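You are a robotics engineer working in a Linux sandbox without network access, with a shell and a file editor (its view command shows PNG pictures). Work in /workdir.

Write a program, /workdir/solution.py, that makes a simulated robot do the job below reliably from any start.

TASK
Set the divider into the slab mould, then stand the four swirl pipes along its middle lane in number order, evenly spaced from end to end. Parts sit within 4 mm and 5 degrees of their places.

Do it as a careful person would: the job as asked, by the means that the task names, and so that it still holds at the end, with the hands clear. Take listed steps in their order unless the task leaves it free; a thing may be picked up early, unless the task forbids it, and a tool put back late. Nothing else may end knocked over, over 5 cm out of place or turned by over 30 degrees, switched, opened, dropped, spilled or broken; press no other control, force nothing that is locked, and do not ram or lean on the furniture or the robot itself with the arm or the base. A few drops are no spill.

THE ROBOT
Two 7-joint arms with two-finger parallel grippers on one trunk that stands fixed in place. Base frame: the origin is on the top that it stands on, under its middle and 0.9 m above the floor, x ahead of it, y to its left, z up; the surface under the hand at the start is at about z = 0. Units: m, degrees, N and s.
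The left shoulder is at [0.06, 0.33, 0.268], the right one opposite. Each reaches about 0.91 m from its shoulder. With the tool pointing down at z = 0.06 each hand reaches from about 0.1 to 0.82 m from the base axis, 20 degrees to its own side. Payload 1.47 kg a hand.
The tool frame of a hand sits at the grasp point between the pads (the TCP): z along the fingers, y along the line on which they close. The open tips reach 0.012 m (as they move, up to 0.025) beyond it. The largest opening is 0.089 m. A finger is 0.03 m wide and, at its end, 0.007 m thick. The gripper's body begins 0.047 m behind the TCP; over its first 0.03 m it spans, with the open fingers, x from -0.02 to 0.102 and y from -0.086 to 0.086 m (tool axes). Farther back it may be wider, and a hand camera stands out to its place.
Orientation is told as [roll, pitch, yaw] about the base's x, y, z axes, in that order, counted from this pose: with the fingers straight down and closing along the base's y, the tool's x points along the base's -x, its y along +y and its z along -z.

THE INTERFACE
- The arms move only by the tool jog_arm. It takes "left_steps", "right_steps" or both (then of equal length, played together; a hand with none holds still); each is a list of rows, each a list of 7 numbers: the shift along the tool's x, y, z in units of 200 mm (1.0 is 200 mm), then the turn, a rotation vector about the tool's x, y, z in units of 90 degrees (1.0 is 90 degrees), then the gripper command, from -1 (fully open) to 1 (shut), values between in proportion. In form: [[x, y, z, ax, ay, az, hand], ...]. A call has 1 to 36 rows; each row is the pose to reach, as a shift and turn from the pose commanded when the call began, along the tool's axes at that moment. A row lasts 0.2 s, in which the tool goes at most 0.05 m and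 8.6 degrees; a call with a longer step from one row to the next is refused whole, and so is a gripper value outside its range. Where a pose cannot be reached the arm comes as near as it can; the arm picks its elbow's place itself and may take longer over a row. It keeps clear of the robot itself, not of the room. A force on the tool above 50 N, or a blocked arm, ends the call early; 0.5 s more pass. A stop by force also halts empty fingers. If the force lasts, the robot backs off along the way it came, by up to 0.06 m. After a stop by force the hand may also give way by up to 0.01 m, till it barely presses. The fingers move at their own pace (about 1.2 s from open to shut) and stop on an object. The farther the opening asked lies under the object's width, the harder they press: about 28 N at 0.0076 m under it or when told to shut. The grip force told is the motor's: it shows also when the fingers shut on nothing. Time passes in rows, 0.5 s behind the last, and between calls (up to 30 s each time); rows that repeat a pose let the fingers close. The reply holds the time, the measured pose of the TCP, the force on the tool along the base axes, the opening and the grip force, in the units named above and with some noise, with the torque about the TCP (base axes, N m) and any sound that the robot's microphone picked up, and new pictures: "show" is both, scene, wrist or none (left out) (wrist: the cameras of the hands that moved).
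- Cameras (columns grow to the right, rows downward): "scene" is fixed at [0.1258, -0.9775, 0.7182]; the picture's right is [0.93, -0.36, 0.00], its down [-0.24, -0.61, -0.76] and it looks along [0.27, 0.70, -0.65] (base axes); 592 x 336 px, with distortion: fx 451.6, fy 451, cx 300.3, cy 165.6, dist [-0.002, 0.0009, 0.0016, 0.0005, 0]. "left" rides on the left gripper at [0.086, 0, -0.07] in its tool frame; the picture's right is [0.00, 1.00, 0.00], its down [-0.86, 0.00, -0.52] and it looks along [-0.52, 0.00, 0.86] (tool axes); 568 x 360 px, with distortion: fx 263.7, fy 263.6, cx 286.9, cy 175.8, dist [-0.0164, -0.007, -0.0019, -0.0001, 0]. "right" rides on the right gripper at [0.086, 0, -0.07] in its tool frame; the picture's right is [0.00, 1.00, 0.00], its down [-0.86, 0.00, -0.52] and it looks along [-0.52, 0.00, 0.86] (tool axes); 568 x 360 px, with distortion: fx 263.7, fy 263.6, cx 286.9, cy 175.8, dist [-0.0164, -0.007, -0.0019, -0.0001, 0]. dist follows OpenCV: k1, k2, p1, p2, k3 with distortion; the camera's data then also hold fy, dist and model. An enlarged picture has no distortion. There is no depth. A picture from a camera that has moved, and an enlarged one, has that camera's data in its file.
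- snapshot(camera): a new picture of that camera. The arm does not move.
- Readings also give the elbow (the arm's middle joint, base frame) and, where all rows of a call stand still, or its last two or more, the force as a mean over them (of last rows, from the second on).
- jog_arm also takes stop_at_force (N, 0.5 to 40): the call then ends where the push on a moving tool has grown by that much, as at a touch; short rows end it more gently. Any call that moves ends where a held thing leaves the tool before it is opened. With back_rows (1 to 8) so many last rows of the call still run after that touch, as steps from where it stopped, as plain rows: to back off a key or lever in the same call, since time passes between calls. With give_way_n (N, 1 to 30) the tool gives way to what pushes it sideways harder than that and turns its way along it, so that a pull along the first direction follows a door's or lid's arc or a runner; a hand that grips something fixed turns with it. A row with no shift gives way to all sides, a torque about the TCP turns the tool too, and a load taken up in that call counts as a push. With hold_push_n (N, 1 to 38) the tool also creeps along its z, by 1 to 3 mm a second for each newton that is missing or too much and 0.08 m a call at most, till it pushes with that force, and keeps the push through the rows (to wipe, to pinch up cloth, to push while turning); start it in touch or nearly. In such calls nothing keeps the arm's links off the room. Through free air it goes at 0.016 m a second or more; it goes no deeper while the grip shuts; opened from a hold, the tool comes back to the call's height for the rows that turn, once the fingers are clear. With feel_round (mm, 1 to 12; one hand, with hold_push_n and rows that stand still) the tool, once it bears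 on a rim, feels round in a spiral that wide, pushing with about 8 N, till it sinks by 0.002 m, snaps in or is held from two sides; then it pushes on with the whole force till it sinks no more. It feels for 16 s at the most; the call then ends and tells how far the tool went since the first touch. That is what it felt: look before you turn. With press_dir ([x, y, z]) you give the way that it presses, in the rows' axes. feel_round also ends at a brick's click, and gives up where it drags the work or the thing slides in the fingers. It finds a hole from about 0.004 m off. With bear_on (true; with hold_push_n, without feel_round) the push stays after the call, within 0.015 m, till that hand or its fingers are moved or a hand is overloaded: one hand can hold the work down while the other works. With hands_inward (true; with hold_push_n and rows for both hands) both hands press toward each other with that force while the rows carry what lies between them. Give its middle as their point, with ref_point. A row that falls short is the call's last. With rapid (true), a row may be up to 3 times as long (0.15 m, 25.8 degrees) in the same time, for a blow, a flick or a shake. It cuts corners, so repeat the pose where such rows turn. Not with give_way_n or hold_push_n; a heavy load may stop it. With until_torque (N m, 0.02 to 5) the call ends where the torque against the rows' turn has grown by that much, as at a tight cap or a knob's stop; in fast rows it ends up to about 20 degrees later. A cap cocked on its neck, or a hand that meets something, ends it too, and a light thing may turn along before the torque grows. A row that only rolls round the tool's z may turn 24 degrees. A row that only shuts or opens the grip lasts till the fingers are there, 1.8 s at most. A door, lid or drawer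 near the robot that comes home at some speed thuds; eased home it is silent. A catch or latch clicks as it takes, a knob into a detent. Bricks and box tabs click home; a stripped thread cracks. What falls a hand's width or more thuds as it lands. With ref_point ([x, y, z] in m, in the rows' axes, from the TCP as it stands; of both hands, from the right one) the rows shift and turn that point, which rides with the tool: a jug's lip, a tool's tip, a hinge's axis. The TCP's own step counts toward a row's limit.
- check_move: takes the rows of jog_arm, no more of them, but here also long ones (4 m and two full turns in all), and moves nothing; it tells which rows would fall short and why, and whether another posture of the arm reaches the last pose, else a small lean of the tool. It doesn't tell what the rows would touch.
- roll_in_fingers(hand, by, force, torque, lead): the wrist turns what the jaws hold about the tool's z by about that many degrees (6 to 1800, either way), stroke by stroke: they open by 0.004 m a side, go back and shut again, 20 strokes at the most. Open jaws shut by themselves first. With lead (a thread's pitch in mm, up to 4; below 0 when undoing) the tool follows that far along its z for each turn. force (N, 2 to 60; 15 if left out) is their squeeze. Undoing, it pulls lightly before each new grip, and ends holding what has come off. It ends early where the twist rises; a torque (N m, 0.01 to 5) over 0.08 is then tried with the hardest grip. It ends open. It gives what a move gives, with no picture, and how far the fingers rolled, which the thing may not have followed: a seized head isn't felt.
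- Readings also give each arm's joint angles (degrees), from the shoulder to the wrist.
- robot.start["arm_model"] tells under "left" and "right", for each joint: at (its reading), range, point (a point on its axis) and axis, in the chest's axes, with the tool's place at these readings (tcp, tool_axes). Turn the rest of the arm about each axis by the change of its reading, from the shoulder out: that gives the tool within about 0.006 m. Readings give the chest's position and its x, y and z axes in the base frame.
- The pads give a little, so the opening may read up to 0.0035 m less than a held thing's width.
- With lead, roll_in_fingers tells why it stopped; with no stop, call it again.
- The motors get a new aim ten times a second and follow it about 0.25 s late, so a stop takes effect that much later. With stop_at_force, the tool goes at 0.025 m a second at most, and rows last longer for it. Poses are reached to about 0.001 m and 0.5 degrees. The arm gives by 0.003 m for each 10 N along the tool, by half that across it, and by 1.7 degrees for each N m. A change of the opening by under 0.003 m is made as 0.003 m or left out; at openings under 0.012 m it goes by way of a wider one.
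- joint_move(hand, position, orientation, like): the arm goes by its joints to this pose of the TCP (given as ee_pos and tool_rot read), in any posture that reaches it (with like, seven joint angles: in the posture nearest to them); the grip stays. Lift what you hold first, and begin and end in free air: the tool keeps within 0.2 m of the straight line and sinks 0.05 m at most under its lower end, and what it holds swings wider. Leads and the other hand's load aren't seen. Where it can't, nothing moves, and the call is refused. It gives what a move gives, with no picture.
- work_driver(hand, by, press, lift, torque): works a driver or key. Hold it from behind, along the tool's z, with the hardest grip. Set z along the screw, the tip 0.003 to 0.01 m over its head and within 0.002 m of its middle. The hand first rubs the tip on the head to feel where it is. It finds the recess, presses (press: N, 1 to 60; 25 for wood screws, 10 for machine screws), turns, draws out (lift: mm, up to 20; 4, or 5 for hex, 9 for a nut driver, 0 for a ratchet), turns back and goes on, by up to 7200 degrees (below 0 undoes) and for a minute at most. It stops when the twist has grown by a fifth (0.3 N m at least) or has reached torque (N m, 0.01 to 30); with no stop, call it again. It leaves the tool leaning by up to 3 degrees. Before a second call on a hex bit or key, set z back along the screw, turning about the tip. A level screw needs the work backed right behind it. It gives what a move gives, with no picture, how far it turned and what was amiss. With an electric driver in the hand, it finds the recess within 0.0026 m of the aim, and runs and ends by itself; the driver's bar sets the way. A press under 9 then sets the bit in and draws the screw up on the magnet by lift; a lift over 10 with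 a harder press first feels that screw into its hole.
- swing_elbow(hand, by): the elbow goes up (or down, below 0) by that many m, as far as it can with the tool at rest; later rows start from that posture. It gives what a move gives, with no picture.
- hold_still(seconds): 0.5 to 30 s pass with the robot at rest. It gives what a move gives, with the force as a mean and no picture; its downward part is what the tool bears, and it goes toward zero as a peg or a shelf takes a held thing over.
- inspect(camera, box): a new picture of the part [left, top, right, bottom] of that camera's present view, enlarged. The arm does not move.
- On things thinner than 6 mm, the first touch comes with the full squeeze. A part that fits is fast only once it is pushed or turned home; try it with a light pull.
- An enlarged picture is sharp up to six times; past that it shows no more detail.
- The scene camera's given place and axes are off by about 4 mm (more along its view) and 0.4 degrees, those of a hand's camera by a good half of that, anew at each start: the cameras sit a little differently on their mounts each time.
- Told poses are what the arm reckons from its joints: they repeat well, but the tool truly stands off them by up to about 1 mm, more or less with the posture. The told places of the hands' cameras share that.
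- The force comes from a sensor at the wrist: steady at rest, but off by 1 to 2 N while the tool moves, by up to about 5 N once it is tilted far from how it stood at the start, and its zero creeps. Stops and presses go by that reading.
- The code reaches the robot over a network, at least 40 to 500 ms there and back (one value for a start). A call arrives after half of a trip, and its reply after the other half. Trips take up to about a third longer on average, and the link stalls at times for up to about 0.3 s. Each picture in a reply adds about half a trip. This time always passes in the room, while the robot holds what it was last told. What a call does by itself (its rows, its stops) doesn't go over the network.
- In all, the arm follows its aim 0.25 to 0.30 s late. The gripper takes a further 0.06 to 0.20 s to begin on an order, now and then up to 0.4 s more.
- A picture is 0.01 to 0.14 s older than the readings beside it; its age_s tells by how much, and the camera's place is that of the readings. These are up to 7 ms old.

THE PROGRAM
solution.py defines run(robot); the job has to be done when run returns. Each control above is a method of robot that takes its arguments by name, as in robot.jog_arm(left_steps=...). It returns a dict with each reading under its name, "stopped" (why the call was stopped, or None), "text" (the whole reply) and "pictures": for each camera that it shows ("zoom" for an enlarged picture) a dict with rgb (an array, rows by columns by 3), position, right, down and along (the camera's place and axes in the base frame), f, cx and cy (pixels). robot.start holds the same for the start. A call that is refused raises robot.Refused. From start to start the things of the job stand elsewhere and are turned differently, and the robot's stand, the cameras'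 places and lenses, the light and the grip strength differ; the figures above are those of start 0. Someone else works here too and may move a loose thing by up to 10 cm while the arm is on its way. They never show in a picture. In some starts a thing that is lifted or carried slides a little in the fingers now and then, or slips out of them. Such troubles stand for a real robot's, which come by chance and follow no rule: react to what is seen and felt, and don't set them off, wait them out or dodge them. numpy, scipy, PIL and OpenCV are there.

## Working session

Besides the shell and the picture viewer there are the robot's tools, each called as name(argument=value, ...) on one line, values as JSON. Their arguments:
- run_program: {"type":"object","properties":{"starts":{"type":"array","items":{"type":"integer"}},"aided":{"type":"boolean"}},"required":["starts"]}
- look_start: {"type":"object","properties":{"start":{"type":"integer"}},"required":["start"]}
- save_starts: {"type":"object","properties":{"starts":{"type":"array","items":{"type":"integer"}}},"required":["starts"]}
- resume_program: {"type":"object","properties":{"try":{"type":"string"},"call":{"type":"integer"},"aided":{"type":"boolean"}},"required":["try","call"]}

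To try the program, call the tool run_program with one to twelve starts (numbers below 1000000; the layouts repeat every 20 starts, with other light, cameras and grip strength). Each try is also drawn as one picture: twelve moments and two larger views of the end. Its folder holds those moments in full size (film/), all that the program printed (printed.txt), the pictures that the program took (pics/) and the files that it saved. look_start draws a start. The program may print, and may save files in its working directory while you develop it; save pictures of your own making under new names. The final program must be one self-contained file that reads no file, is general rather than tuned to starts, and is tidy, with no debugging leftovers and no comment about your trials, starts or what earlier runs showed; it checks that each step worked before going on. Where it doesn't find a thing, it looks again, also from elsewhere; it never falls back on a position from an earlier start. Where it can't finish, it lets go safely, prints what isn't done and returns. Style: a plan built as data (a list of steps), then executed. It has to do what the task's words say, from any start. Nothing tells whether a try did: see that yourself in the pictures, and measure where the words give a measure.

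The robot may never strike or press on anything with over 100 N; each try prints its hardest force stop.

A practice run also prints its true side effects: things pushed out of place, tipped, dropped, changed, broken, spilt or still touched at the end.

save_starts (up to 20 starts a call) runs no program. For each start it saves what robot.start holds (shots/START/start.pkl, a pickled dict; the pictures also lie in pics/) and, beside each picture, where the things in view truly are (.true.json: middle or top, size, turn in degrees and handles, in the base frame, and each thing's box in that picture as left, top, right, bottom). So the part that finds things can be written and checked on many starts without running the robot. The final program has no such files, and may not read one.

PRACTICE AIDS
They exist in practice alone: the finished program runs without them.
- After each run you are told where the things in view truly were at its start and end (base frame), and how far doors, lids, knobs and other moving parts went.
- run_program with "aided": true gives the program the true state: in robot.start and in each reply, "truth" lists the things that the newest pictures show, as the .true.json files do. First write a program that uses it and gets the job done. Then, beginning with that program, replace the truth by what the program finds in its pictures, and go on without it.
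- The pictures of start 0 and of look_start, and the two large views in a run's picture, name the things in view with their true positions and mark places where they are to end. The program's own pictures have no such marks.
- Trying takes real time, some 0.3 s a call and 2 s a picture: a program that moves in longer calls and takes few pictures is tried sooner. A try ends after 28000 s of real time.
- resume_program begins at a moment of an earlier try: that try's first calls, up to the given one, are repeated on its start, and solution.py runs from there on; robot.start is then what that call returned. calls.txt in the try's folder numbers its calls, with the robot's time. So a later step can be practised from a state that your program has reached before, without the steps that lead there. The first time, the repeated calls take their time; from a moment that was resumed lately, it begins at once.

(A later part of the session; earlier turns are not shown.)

View /workdir/tmp/b.png

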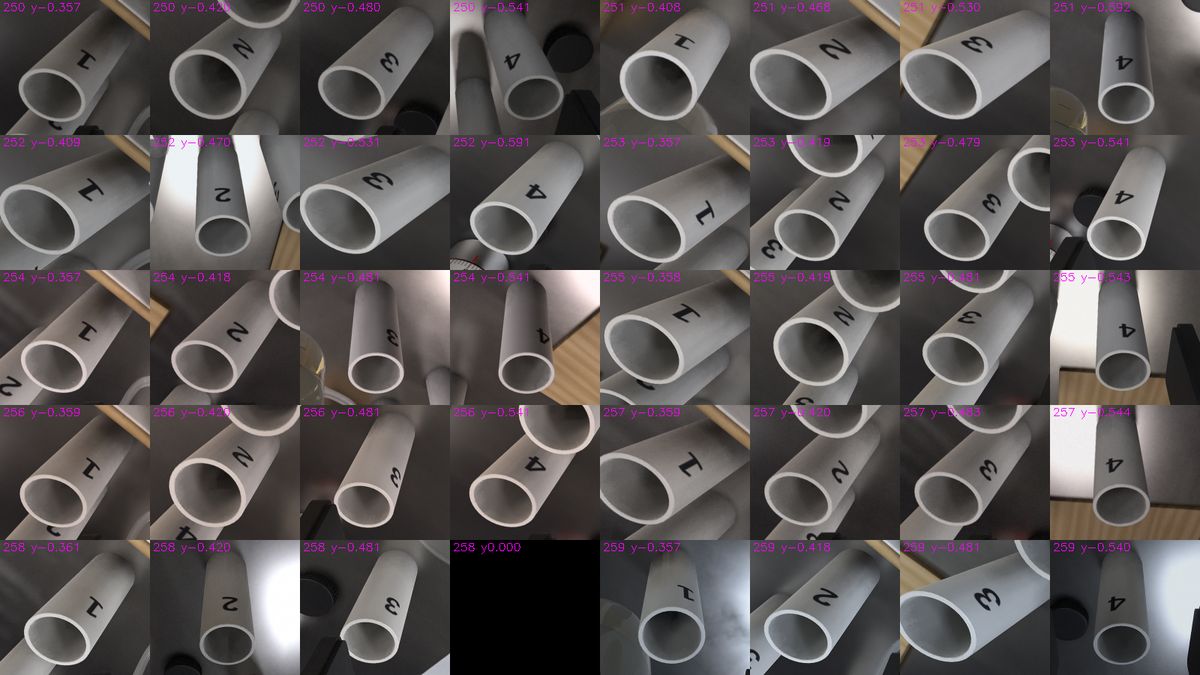

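run_program(starts=[260,261,262,263,264,265,266,267,268,269])

```text
start 260: the program ran to its end; ended at 474 s after 285 calls; force stops 0; side effects: none; picture: runs/033_start260/film.png
truly, at the start (base frame, m): mould divider middle [0.472, -0.565, 0.05], turned -90.0 degrees; swirl pipe middle [0.415, -0.376, 0.055], turned -95.0 degrees; swirl pipe middle [0.48, -0.392, 0.055], turned -102.0 degrees; swirl pipe middle [0.589, -0.328, 0.055], turned -61.0 degrees; swirl pipe middle [0.675, -0.355, 0.055], turned 36.0 degrees; silicone spatula middle [0.383, 0.092, 0.108], turned 130.0 degrees; spray head middle [0.215, -0.165, 0.149], slid to -0.0 (shut 0.0, open 0.007); slab mould middle [0.265, -0.45, 0.039], turned -90.0 degrees; lye jug middle [0.41, -0.228, 0.068], turned 110.0 degrees; mixing bowl middle [0.355, 0.146, 0.076], turned -41.0 degrees; alcohol spray middle [0.215, -0.165, 0.067], turned -90.0 degrees; bamboo swirl stick middle [0.26, -0.665, 0.004], turned -2.0 degrees; white work mat middle [0.475, 0.155, 0.001], turned -91.0 degrees; mould lid middle [0.678, -0.585, 0.016], turned -90.0 degrees; fragrance jar middle [0.622, 0.19, 0.046], turned -78.0 degrees; jar lid middle [0.65, -0.235, 0.007], turned -90.0 degrees
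truly, at the end (base frame, m): mould divider middle [0.265, -0.45, 0.061], turned -90.0 degrees; swirl pipe middle [0.265, -0.357, 0.066], turned -91.0 degrees; swirl pipe middle [0.265, -0.419, 0.066], turned -90.0 degrees; swirl pipe middle [0.265, -0.48, 0.066], turned -91.0 degrees; swirl pipe middle [0.265, -0.543, 0.066], turned -90.0 degrees; silicone spatula middle [0.383, 0.092, 0.108], turned 130.0 degrees; mixing bowl middle [0.355, 0.146, 0.076], turned -41.0 degrees; slab mould middle [0.265, -0.45, 0.039], turned -90.0 degrees; lye jug middle [0.41, -0.228, 0.068], turned 110.0 degrees; bamboo swirl stick middle [0.26, -0.665, 0.004], turned -2.0 degrees; white work mat middle [0.475, 0.155, 0.001], turned -91.0 degrees; cup of gold colourant middle [0.362, 0.473, 0.029], turned -90.0 degrees; gold-taped pouring jug middle [0.23, 0.486, 0.058], turned -12.0 degrees; spray head middle [0.215, -0.165, 0.149], slid to -0.0 (shut 0.0, open 0.007)
truly, parts that move: spray head slides from 0 (shut) to 7 (open) mm: -0 at the start, -0 to -0 on the way, -0 at the end; dial turns from 0 (shut) to 355 (open) degrees: 0 at the start, 0 to 0 on the way, 0 at the end
stand pipe 1 in the middle lane: it slipped out of the fingers
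stand pipe 4 in the middle lane: it slipped out of the fingers
Done.

start 261: the program ran to its end; ended at 342 s after 222 calls; force stops 0; side effects: none; picture: runs/033_start261/film.png
truly, at the start (base frame, m): mould divider middle [0.522, -0.565, 0.05], turned -90.0 degrees; swirl pipe middle [0.471, -0.38, 0.055], turned -96.0 degrees; swirl pipe middle [0.534, -0.389, 0.055], turned -100.0 degrees; swirl pipe middle [0.597, -0.302, 0.055], turned -87.0 degrees; swirl pipe middle [0.666, -0.304, 0.055], turned 74.0 degrees; spray head middle [0.265, -0.165, 0.149], slid to -0.0 (shut 0.0, open 0.007); silicone spatula middle [0.433, 0.092, 0.108], turned 130.0 degrees; slab mould middle [0.315, -0.45, 0.039], turned -90.0 degrees; alcohol spray middle [0.265, -0.165, 0.067], turned -90.0 degrees; lye jug middle [0.46, -0.228, 0.068], turned 110.0 degrees; mixing bowl middle [0.405, 0.146, 0.076], turned -41.0 degrees; white work mat middle [0.525, 0.155, 0.001], turned -91.0 degrees; bamboo swirl stick middle [0.31, -0.665, 0.004], turned -2.0 degrees
truly, at the end (base frame, m): mould divider middle [0.316, -0.451, 0.061], turned -90.0 degrees; swirl pipe middle [0.316, -0.358, 0.066], turned -90.0 degrees; swirl pipe middle [0.316, -0.42, 0.066], turned -90.0 degrees; swirl pipe middle [0.316, -0.481, 0.066], turned -90.0 degrees; swirl pipe middle [0.316, -0.543, 0.066], turned -90.0 degrees; spray head middle [0.265, -0.165, 0.149], slid to -0.0 (shut 0.0, open 0.007); slab mould middle [0.315, -0.45, 0.039], turned -90.0 degrees; silicone spatula middle [0.433, 0.092, 0.108], turned 130.0 degrees; mixing bowl middle [0.405, 0.146, 0.076], turned -41.0 degrees; alcohol spray middle [0.265, -0.165, 0.067], turned -90.0 degrees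; lye jug middle [0.46, -0.228, 0.068], turned 110.0 degrees; bamboo swirl stick middle [0.31, -0.665, 0.004], turned -2.0 degrees; white work mat middle [0.525, 0.155, 0.001], turned -91.0 degrees
truly, parts that move: spray head slides from 0 (shut) to 7 (open) mm: -0 at the start, -0 to -0 on the way, -0 at the end; dial turns from 0 (shut) to 355 (open) degrees: 0 at the start, 0 to 0 on the way, 0 at the end
Done.

start 262: the program ran to its end; ended at 377 s after 255 calls; force stops 0; side effects: none; picture: runs/033_start262/film.png
truly, at the start (base frame, m): mould divider middle [0.472, -0.565, 0.05], turned -90.0 degrees; swirl pipe middle [0.419, -0.369, 0.055], turned -111.0 degrees; swirl pipe middle [0.487, -0.362, 0.055], turned -93.0 degrees; swirl pipe middle [0.55, -0.246, 0.055], turned -114.0 degrees; swirl pipe middle [0.619, -0.388, 0.055], turned -81.0 degrees; silicone spatula middle [0.383, 0.092, 0.108], turned 130.0 degrees; slab mould middle [0.265, -0.45, 0.039], turned -90.0 degrees; mixing bowl middle [0.355, 0.146, 0.076], turned -41.0 degrees; lye jug middle [0.41, -0.228, 0.068], turned 110.0 degrees; spray head middle [0.215, -0.165, 0.149], slid to -0.0 (shut 0.0, open 0.007); white work mat middle [0.474, 0.155, 0.001], turned -90.0 degrees; bamboo swirl stick middle [0.26, -0.665, 0.004], turned -2.0 degrees; fragrance jar middle [0.622, 0.19, 0.046], turned -78.0 degrees; alcohol spray middle [0.215, -0.165, 0.067], turned -90.0 degrees; mould lid middle [0.678, -0.585, 0.016], turned -90.0 degrees; jar lid middle [0.65, -0.235, 0.007], turned -90.0 degrees
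truly, at the end (base frame, m): mould divider middle [0.266, -0.45, 0.061], turned -90.0 degrees; swirl pipe middle [0.266, -0.358, 0.066], turned -90.0 degrees; swirl pipe middle [0.266, -0.419, 0.066], turned -90.0 degrees; swirl pipe middle [0.266, -0.48, 0.066], turned -91.0 degrees; swirl pipe middle [0.265, -0.542, 0.066], turned -91.0 degrees; silicone spatula middle [0.383, 0.092, 0.108], turned 130.0 degrees; mixing bowl middle [0.355, 0.146, 0.076], turned -41.0 degrees; slab mould middle [0.265, -0.45, 0.039], turned -90.0 degrees; lye jug middle [0.41, -0.228, 0.068], turned 110.0 degrees; bamboo swirl stick middle [0.26, -0.665, 0.004], turned -2.0 degrees; white work mat middle [0.474, 0.155, 0.001], turned -90.0 degrees; spray head middle [0.215, -0.165, 0.149], slid to -0.0 (shut 0.0, open 0.007)
truly, parts that move: spray head slides from 0 (shut) to 7 (open) mm: -0 at the start, -0 to -0 on the way, -0 at the end; dial turns from 0 (shut) to 355 (open) degrees: 0 at the start, 0 to 0 on the way, 0 at the end
stand pipe 4 in the middle lane: it slipped out of the fingers
stand pipe 4 in the middle lane: it slipped out of the fingers
Done.

start 263: the program ran to its end; ended at 595 s after 352 calls; force stops 0; side effects: none; picture: runs/033_start263/film.png
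truly, at the start (base frame, m): mould divider middle [0.472, -0.615, 0.05], turned -90.0 degrees; swirl pipe middle [0.415, -0.422, 0.055], turned -69.0 degrees; swirl pipe middle [0.51, -0.443, 0.055], turned -89.0 degrees; swirl pipe middle [0.553, -0.362, 0.055], turned -165.0 degrees; swirl pipe middle [0.576, -0.287, 0.055], turned -20.0 degrees; silicone spatula middle [0.383, 0.042, 0.108], turned 130.0 degrees; lye jug middle [0.41, -0.278, 0.068], turned 110.0 degrees; slab mould middle [0.265, -0.5, 0.039], turned -90.0 degrees; mixing bowl middle [0.355, 0.096, 0.076], turned -41.0 degrees; spray head middle [0.215, -0.215, 0.149], slid to -0.0 (shut 0.0, open 0.007); white work mat middle [0.474, 0.105, 0.001], turned -90.0 degrees; fragrance jar middle [0.622, 0.14, 0.046], turned -78.0 degrees; alcohol spray middle [0.215, -0.215, 0.067], turned -90.0 degrees; jar lid middle [0.65, -0.285, 0.007], turned -90.0 degrees; bamboo swirl stick middle [0.26, -0.715, 0.004], turned -2.0 degrees; mould lid middle [0.678, -0.635, 0.016], turned -90.0 degrees
truly, at the end (base frame, m): mould divider middle [0.266, -0.5, 0.061], turned -90.0 degrees; swirl pipe middle [0.266, -0.407, 0.066], turned -90.0 degrees; swirl pipe middle [0.266, -0.47, 0.066], turned -90.0 degrees; swirl pipe middle [0.265, -0.531, 0.066], turned -90.0 degrees; swirl pipe middle [0.266, -0.593, 0.066], turned -91.0 degrees; lye jug middle [0.41, -0.278, 0.068], turned 110.0 degrees; silicone spatula middle [0.383, 0.042, 0.108], turned 130.0 degrees; slab mould middle [0.265, -0.5, 0.039], turned -90.0 degrees; mixing bowl middle [0.355, 0.096, 0.076], turned -41.0 degrees; spray head middle [0.215, -0.215, 0.149], slid to -0.0 (shut 0.0, open 0.007); alcohol spray middle [0.215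, -0.215, 0.067], turned -90.0 degrees; white work mat middle [0.474, 0.105, 0.001], turned -90.0 degrees
truly, parts that move: spray head slides from 0 (shut) to 7 (open) mm: -0 at the start, -0 to -0 on the way, -0 at the end; dial turns from 0 (shut) to 355 (open) degrees: 0 at the start, 0 to 0 on the way, 0 at the end
stand pipe 4 in the middle lane: it slipped out of the fingers
stand pipe 4 in the middle lane: it slipped out of the fingers
Done.

start 264: the program ran to its end; ended at 332 s after 228 calls; force stops 0; side effects: none; picture: runs/033_start264/film.png
truly, at the start (base frame, m): mould divider middle [0.472, -0.565, 0.05], turned -90.0 degrees; swirl pipe middle [0.41, -0.397, 0.055], turned -74.0 degrees; swirl pipe middle [0.505, -0.382, 0.055], turned -102.0 degrees; swirl pipe middle [0.561, -0.293, 0.055], turned 72.0 degrees; swirl pipe middle [0.692, -0.396, 0.055], turned 138.0 degrees; silicone spatula middle [0.383, 0.092, 0.108], turned 130.0 degrees; mixing bowl middle [0.355, 0.146, 0.076], turned -41.0 degrees; lye jug middle [0.41, -0.228, 0.068], turned 110.0 degrees; slab mould middle [0.265, -0.45, 0.039], turned -90.0 degrees; white work mat middle [0.475, 0.155, 0.001], turned -91.0 degrees; fragrance jar middle [0.622, 0.19, 0.046], turned -78.0 degrees; alcohol spray middle [0.215, -0.165, 0.067], turned -90.0 degrees; bamboo swirl stick middle [0.26, -0.665, 0.004], turned -2.0 degrees; jar lid middle [0.65, -0.235, 0.007], turned -90.0 degrees
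truly, at the end (base frame, m): mould divider middle [0.265, -0.449, 0.061], turned -90.0 degrees; swirl pipe middle [0.265, -0.357, 0.066], turned -92.0 degrees; swirl pipe middle [0.265, -0.42, 0.066], turned -91.0 degrees; swirl pipe middle [0.266, -0.481, 0.066], turned -92.0 degrees; swirl pipe middle [0.265, -0.543, 0.066], turned -90.0 degrees; silicone spatula middle [0.383, 0.092, 0.108], turned 130.0 degrees; mixing bowl middle [0.355, 0.146, 0.076], turned -41.0 degrees; slab mould middle [0.265, -0.45, 0.039], turned -90.0 degrees; bamboo swirl stick middle [0.26, -0.665, 0.004], turned -2.0 degrees; lye jug middle [0.41, -0.228, 0.068], turned 110.0 degrees; white work mat middle [0.475, 0.155, 0.001], turned -91.0 degrees; spray head middle [0.215, -0.165, 0.149], slid to -0.0 (shut 0.0, open 0.007)
truly, parts that move: dial turns from 0 (shut) to 355 (open) degrees: 0 at the start, 0 to 0 on the way, 0 at the end; spray head slides from 0 (shut) to 7 (open) mm: -0 at the start, -0 to -0 on the way, -0 at the end
Done.

start 265: the program ran to its end; ended at 341 s after 251 calls; force stops 0; side effects: none; picture: runs/033_start265/film.png
truly, at the start (base frame, m): mould divider middle [0.472, -0.565, 0.05], turned -90.0 degrees; swirl pipe middle [0.414, -0.391, 0.055], turned -83.0 degrees; swirl pipe middle [0.538, -0.384, 0.055], turned -89.0 degrees; swirl pipe middle [0.558, -0.294, 0.055], turned 83.0 degrees; swirl pipe middle [0.709, -0.376, 0.055], turned 3.0 degrees; silicone spatula middle [0.383, 0.092, 0.108], turned 130.0 degrees; spray head middle [0.215, -0.165, 0.149], slid to -0.0 (shut 0.0, open 0.007); lye jug middle [0.41, -0.228, 0.068], turned 110.0 degrees; mixing bowl middle [0.355, 0.146, 0.076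], turned -41.0 degrees; alcohol spray middle [0.215, -0.165, 0.067], turned -90.0 degrees; slab mould middle [0.265, -0.45, 0.039], turned -90.0 degrees; bamboo swirl stick middle [0.26, -0.665, 0.004], turned -2.0 degrees; white work mat middle [0.474, 0.155, 0.001], turned -90.0 degrees; fragrance jar middle [0.622, 0.19, 0.046], turned -78.0 degrees; jar lid middle [0.65, -0.235, 0.007], turned -90.0 degrees
truly, at the end (base frame, m): mould divider middle [0.265, -0.45, 0.061], turned -90.0 degrees; swirl pipe middle [0.266, -0.357, 0.066], turned -92.0 degrees; swirl pipe middle [0.265, -0.42, 0.066], turned -90.0 degrees; swirl pipe middle [0.265, -0.48, 0.066], turned -91.0 degrees; swirl pipe middle [0.266, -0.542, 0.066], turned -91.0 degrees; silicone spatula middle [0.383, 0.092, 0.108], turned 130.0 degrees; slab mould middle [0.265, -0.45, 0.039], turned -90.0 degrees; mixing bowl middle [0.355, 0.146, 0.076], turned -41.0 degrees; bamboo swirl stick middle [0.26, -0.665, 0.004], turned -2.0 degrees; white work mat middle [0.474, 0.155, 0.001], turned -90.0 degrees; lye jug middle [0.41, -0.228, 0.068], turned 110.0 degrees; spray head middle [0.215, -0.165, 0.149], slid to -0.0 (shut 0.0, open 0.007)
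truly, parts that move: spray head slides from 0 (shut) to 7 (open) mm: -0 at the start, -0 to -0 on the way, -0 at the end; dial turns from 0 (shut) to 355 (open) degrees: 0 at the start, 0 to 0 on the way, 0 at the end
set the divider into the mould: it slipped out of the fingers
set the divider into the mould: it slipped out of the fingers
Done.

start 266: the program ran to its end; ended at 343 s after 219 calls; force stops 0; side effects: none; picture: runs/033_start266/film.png
truly, at the start (base frame, m): mould divider middle [0.522, -0.565, 0.05], turned -90.0 degrees; swirl pipe middle [0.468, -0.382, 0.055], turned -105.0 degrees; swirl pipe middle [0.537, -0.362, 0.055], turned -93.0 degrees; swirl pipe middle [0.612, -0.298, 0.055], turned -97.0 degrees; swirl pipe middle [0.704, -0.38, 0.055], turned 129.0 degrees; silicone spatula middle [0.433, 0.092, 0.108], turned 130.0 degrees; spray head middle [0.265, -0.165, 0.149], slid to -0.0 (shut 0.0, open 0.007); mixing bowl middle [0.405, 0.146, 0.076], turned -41.0 degrees; alcohol spray middle [0.265, -0.165, 0.067], turned -90.0 degrees; lye jug middle [0.46, -0.228, 0.068], turned 110.0 degrees; slab mould middle [0.315, -0.45, 0.039], turned -90.0 degrees; white work mat middle [0.524, 0.155, 0.001], turned -90.0 degrees; bamboo swirl stick middle [0.31, -0.665, 0.004], turned -2.0 degrees; fragrance jar middle [0.672, 0.19, 0.046], turned -78.0 degrees
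truly, at the end (base frame, m): mould divider middle [0.316, -0.449, 0.061], turned -90.0 degrees; swirl pipe middle [0.316, -0.357, 0.066], turned -90.0 degrees; swirl pipe middle [0.316, -0.419, 0.066], turned -90.0 degrees; swirl pipe middle [0.316, -0.479, 0.066], turned -90.0 degrees; swirl pipe middle [0.317, -0.541, 0.066], turned -90.0 degrees; spray head middle [0.265, -0.165, 0.149], slid to -0.0 (shut 0.0, open 0.007); slab mould middle [0.315, -0.45, 0.039], turned -90.0 degrees; silicone spatula middle [0.433, 0.092, 0.108], turned 130.0 degrees; lye jug middle [0.46, -0.228, 0.068], turned 110.0 degrees; mixing bowl middle [0.405, 0.146, 0.076], turned -41.0 degrees; alcohol spray middle [0.265, -0.165, 0.067], turned -90.0 degrees; white work mat middle [0.524, 0.155, 0.001], turned -90.0 degrees
truly, parts that move: spray head slides from 0 (shut) to 7 (open) mm: -0 at the start, -0 to -0 on the way, -0 at the end; dial turns from 0 (shut) to 355 (open) degrees: 0 at the start, 0 to 0 on the way, 0 at the end
Done.

start 267: the program ran to its end; ended at 540 s after 311 calls; force stops 0; side effects: none; picture: runs/033_start267/film.png
truly, at the start (base frame, m): mould divider middle [0.472, -0.565, 0.05], turned -90.0 degrees; swirl pipe middle [0.424, -0.382, 0.055], turned -92.0 degrees; swirl pipe middle [0.498, -0.401, 0.055], turned -84.0 degrees; swirl pipe middle [0.559, -0.242, 0.055], turned -61.0 degrees; swirl pipe middle [0.711, -0.373, 0.055], turned -153.0 degrees; silicone spatula middle [0.383, 0.092, 0.108], turned 130.0 degrees; mixing bowl middle [0.355, 0.146, 0.076], turned -41.0 degrees; white work mat middle [0.475, 0.155, 0.001], turned -91.0 degrees; lye jug middle [0.41, -0.228, 0.068], turned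 110.0 degrees; fragrance jar middle [0.622, 0.19, 0.046], turned -78.0 degrees; slab mould middle [0.265, -0.45, 0.039], turned -90.0 degrees; spray head middle [0.215, -0.165, 0.149], slid to -0.0 (shut 0.0, open 0.007); jar lid middle [0.65, -0.235, 0.007], turned -90.0 degrees; bamboo swirl stick middle [0.26, -0.665, 0.004], turned -2.0 degrees; alcohol spray middle [0.215, -0.165, 0.067], turned -90.0 degrees; dial middle [0.735, -0.245, 0.048], turned to 0.0 degrees (shut 0.0, open 355.0)
truly, at the end (base frame, m): mould divider middle [0.266, -0.451, 0.061], turned -90.0 degrees; swirl pipe middle [0.265, -0.358, 0.066], turned -92.0 degrees; swirl pipe middle [0.266, -0.42, 0.066], turned -92.0 degrees; swirl pipe middle [0.265, -0.481, 0.066], turned -90.0 degrees; swirl pipe middle [0.265, -0.543, 0.066], turned -91.0 degrees; silicone spatula middle [0.383, 0.092, 0.108], turned 130.0 degrees; slab mould middle [0.265, -0.45, 0.039], turned -90.0 degrees; mixing bowl middle [0.355, 0.146, 0.076], turned -41.0 degrees; bamboo swirl stick middle [0.26, -0.665, 0.004], turned -2.0 degrees; white work mat middle [0.475, 0.155, 0.001], turned -91.0 degrees; cup of gold colourant middle [0.362, 0.473, 0.029], turned -90.0 degrees; gold-taped pouring jug middle [0.23, 0.486, 0.058], turned -12.0 degrees; lye jug middle [0.41, -0.228, 0.068], turned 110.0 degrees; spray head middle [0.215, -0.165, 0.149], slid to -0.0 (shut 0.0, open 0.007)
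truly, parts that move: spray head slides from 0 (shut) to 7 (open) mm: -0 at the start, -0 to -0 on the way, -0 at the end; dial turns from 0 (shut) to 355 (open) degrees: 0 at the start, 0 to 0 on the way, 0 at the end
stand pipe 1 in the middle lane: it slipped out of the fingers
stand pipe 2 in the middle lane: it slipped out of the fingers
stand pipe 4 in the middle lane: it slipped out of the fingers
Done.

start 268: the program ran to its end; ended at 316 s after 237 calls; force stops 0; side effects: none; picture: runs/033_start268/film.png
truly, at the start (base frame, m): mould divider middle [0.472, -0.565, 0.05], turned -90.0 degrees; swirl pipe middle [0.42, -0.355, 0.055], turned -97.0 degrees; swirl pipe middle [0.487, -0.398, 0.055], turned -87.0 degrees; swirl pipe middle [0.548, -0.294, 0.055], turned -55.0 degrees; swirl pipe middle [0.663, -0.361, 0.055], turned 25.0 degrees; silicone spatula middle [0.383, 0.092, 0.108], turned 130.0 degrees; slab mould middle [0.265, -0.45, 0.039], turned -90.0 degrees; spray head middle [0.215, -0.165, 0.149], slid to -0.0 (shut 0.0, open 0.007); mixing bowl middle [0.355, 0.146, 0.076], turned -41.0 degrees; lye jug middle [0.41, -0.228, 0.068], turned 110.0 degrees; white work mat middle [0.474, 0.155, 0.001], turned -90.0 degrees; alcohol spray middle [0.215, -0.165, 0.067], turned -90.0 degrees; fragrance jar middle [0.622, 0.19, 0.046], turned -78.0 degrees; bamboo swirl stick middle [0.26, -0.665, 0.004], turned -2.0 degrees; jar lid middle [0.65, -0.235, 0.007], turned -90.0 degrees; dial middle [0.735, -0.245, 0.048], turned to 0.0 degrees (shut 0.0, open 355.0)
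truly, at the end (base frame, m): mould divider middle [0.266, -0.45, 0.061], turned -90.0 degrees; swirl pipe middle [0.266, -0.358, 0.066], turned -91.0 degrees; swirl pipe middle [0.266, -0.419, 0.066], turned -90.0 degrees; swirl pipe middle [0.266, -0.48, 0.066], turned -91.0 degrees; swirl pipe middle [0.265, -0.543, 0.066], turned -91.0 degrees; spray head middle [0.215, -0.165, 0.149], slid to -0.0 (shut 0.0, open 0.007); silicone spatula middle [0.383, 0.092, 0.108], turned 130.0 degrees; slab mould middle [0.265, -0.45, 0.039], turned -90.0 degrees; mixing bowl middle [0.355, 0.146, 0.076], turned -41.0 degrees; lye jug middle [0.41, -0.228, 0.068], turned 110.0 degrees; alcohol spray middle [0.215, -0.165, 0.067], turned -90.0 degrees; white work mat middle [0.474, 0.155, 0.001], turned -90.0 degrees; cup of gold colourant middle [0.362, 0.473, 0.029], turned -90.0 degrees; gold-taped pouring jug middle [0.23, 0.486, 0.058], turned -12.0 degrees; bamboo swirl stick middle [0.26, -0.665, 0.004], turned -2.0 degrees
truly, parts that move: spray head slides from 0 (shut) to 7 (open) mm: -0 at the start, -0 to -0 on the way, -0 at the end; dial turns from 0 (shut) to 355 (open) degrees: 0 at the start, 0 to 0 on the way, 0 at the end
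stand pipe 4 in the middle lane: it slipped out of the fingers
Done.

start 269: the program ran to its end; ended at 1253 s after 671 calls; force stops 0; side effects: none; picture: runs/033_start269/film.png
truly, at the start (base frame, m): mould divider middle [0.472, -0.565, 0.05], turned -90.0 degrees; swirl pipe middle [0.419, -0.349, 0.055], turned -96.0 degrees; swirl pipe middle [0.486, -0.394, 0.055], turned -93.0 degrees; swirl pipe middle [0.555, -0.336, 0.055], turned -67.0 degrees; swirl pipe middle [0.653, -0.363, 0.055], turned 52.0 degrees; silicone spatula middle [0.383, 0.092, 0.108], turned 130.0 degrees; mixing bowl middle [0.355, 0.146, 0.076], turned -41.0 degrees; lye jug middle [0.41, -0.228, 0.068], turned 110.0 degrees; spray head middle [0.215, -0.165, 0.149], slid to -0.0 (shut 0.0, open 0.007); white work mat middle [0.475, 0.155, 0.001], turned -91.0 degrees; fragrance jar middle [0.622, 0.19, 0.046], turned -78.0 degrees; slab mould middle [0.265, -0.45, 0.039], turned -90.0 degrees; alcohol spray middle [0.215, -0.165, 0.067], turned -90.0 degrees; bamboo swirl stick middle [0.26, -0.665, 0.004], turned -2.0 degrees; jar lid middle [0.65, -0.235, 0.007], turned -90.0 degrees; dial middle [0.735, -0.245, 0.048], turned to 0.0 degrees (shut 0.0, open 355.0)
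truly, at the end (base frame, m): mould divider middle [0.264, -0.451, 0.061], turned -90.0 degrees; swirl pipe middle [0.265, -0.359, 0.066], turned -92.0 degrees; swirl pipe middle [0.265, -0.42, 0.066], turned -90.0 degrees; swirl pipe middle [0.265, -0.481, 0.066], turned -92.0 degrees; swirl pipe middle [0.265, -0.543, 0.066], turned -90.0 degrees; silicone spatula middle [0.383, 0.092, 0.108], turned 130.0 degrees; mixing bowl middle [0.355, 0.146, 0.076], turned -41.0 degrees; slab mould middle [0.265, -0.45, 0.039], turned -90.0 degrees; bamboo swirl stick middle [0.26, -0.665, 0.004], turned -2.0 degrees; white work mat middle [0.475, 0.155, 0.001], turned -91.0 degrees; cup of gold colourant middle [0.362, 0.473, 0.029], turned -90.0 degrees; gold-taped pouring jug middle [0.23, 0.486, 0.058], turned -12.0 degrees; lye jug middle [0.41, -0.228, 0.068], turned 110.0 degrees
truly, parts that move: spray head slides from 0 (shut) to 7 (open) mm: -0 at the start, -0 to -0 on the way, -0 at the end; dial turns from 0 (shut) to 355 (open) degrees: 0 at the start, 0 to 0 on the way, 0 at the end
set the divider into the mould: it slipped out of the fingers
stand pipe 2 in the middle lane: it slipped out of the fingers
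stand pipe 2 in the middle lane: the hand has no room at the pipe
stand pipe 2 in the middle lane: the hand has no room at the pipe
stand pipe 2 in the middle lane: the hand has no room at the pipe
stand pipe 2 in the middle lane: the hand has no room at the pipe
stand pipe 2 in the middle lane: the hand has no room at the pipe
stand pipe 2 in the middle lane: the hand has no room at the pipe
stand pipe 2 in the middle lane: the hand has no room at the pipe
stand pipe 4 in the middle lane: it slipped out of the fingers
stand pipe 2 in the middle lane: the pipe does not go into its place
Done.
```

```bash
cd /workdir && python3 dev/t36.py 033 && python3 -c "
from PIL import Image
Image.open('tmp/a.png').resize((1200,675),Image.LANCZOS).save('tmp/b.png')
Image.open('runs/033_start269/film.png').crop((0,0,1280,600)).save('tmp/c.png')"; grep -h -c slipped runs/03[23]_start*/printed.txt | tr '\n' ' '; cat runs/03[23]_start*/printed.txt | grep -c slipped; md5sum solution.py runs/033_start269/solution.py
```

```text
1 0 0 0 0 0 0 0 1 2 2 0 2 2 0 2 0 3 1 3 19
f2b6b91cf63156f019ce47d9692d86bd  solution.py
f2b6b91cf63156f019ce47d9692d86bd  runs/033_start269/solution.py
```

View /workdir/tmp/b.png

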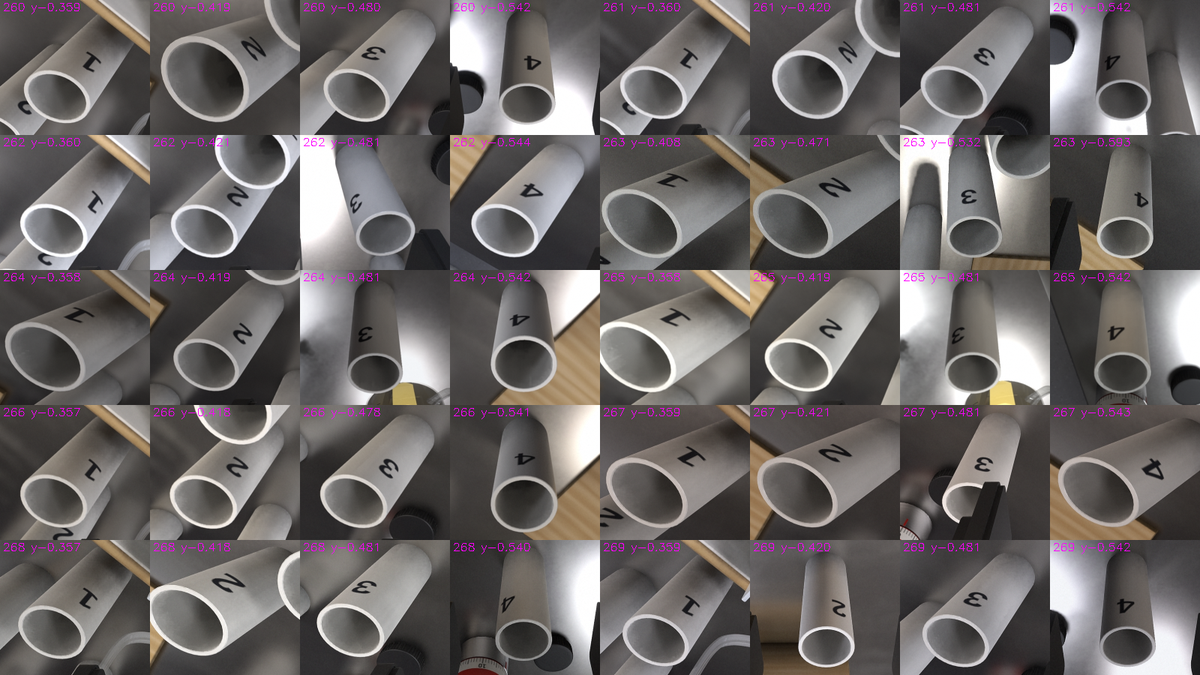

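View /workdir/tmp/c.png

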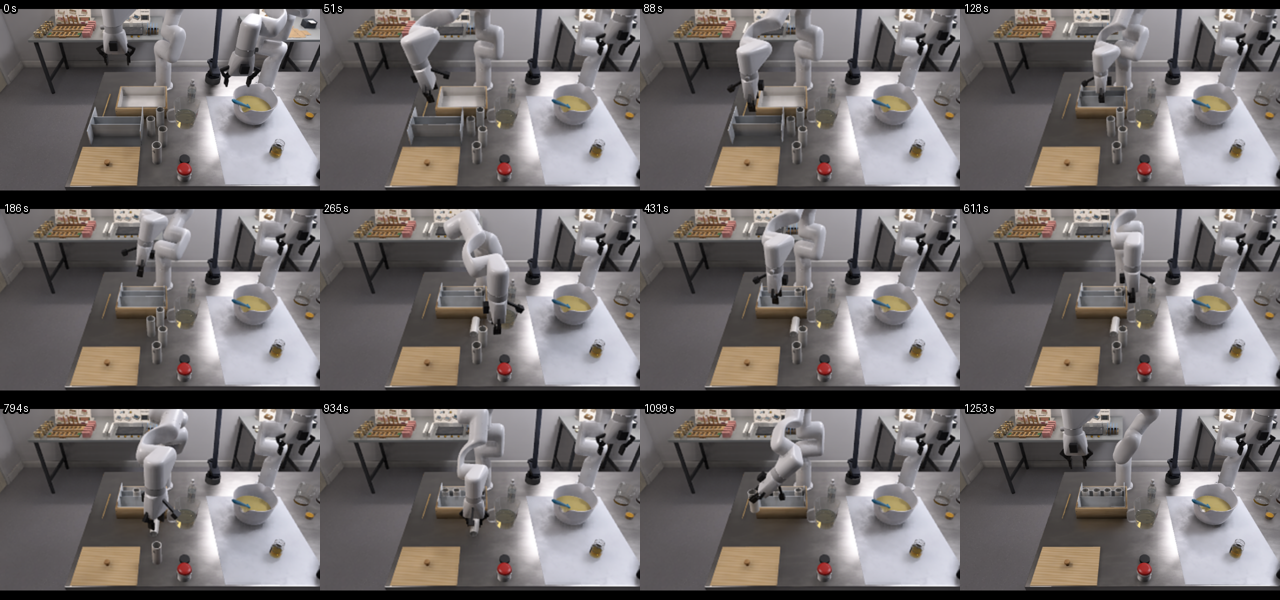

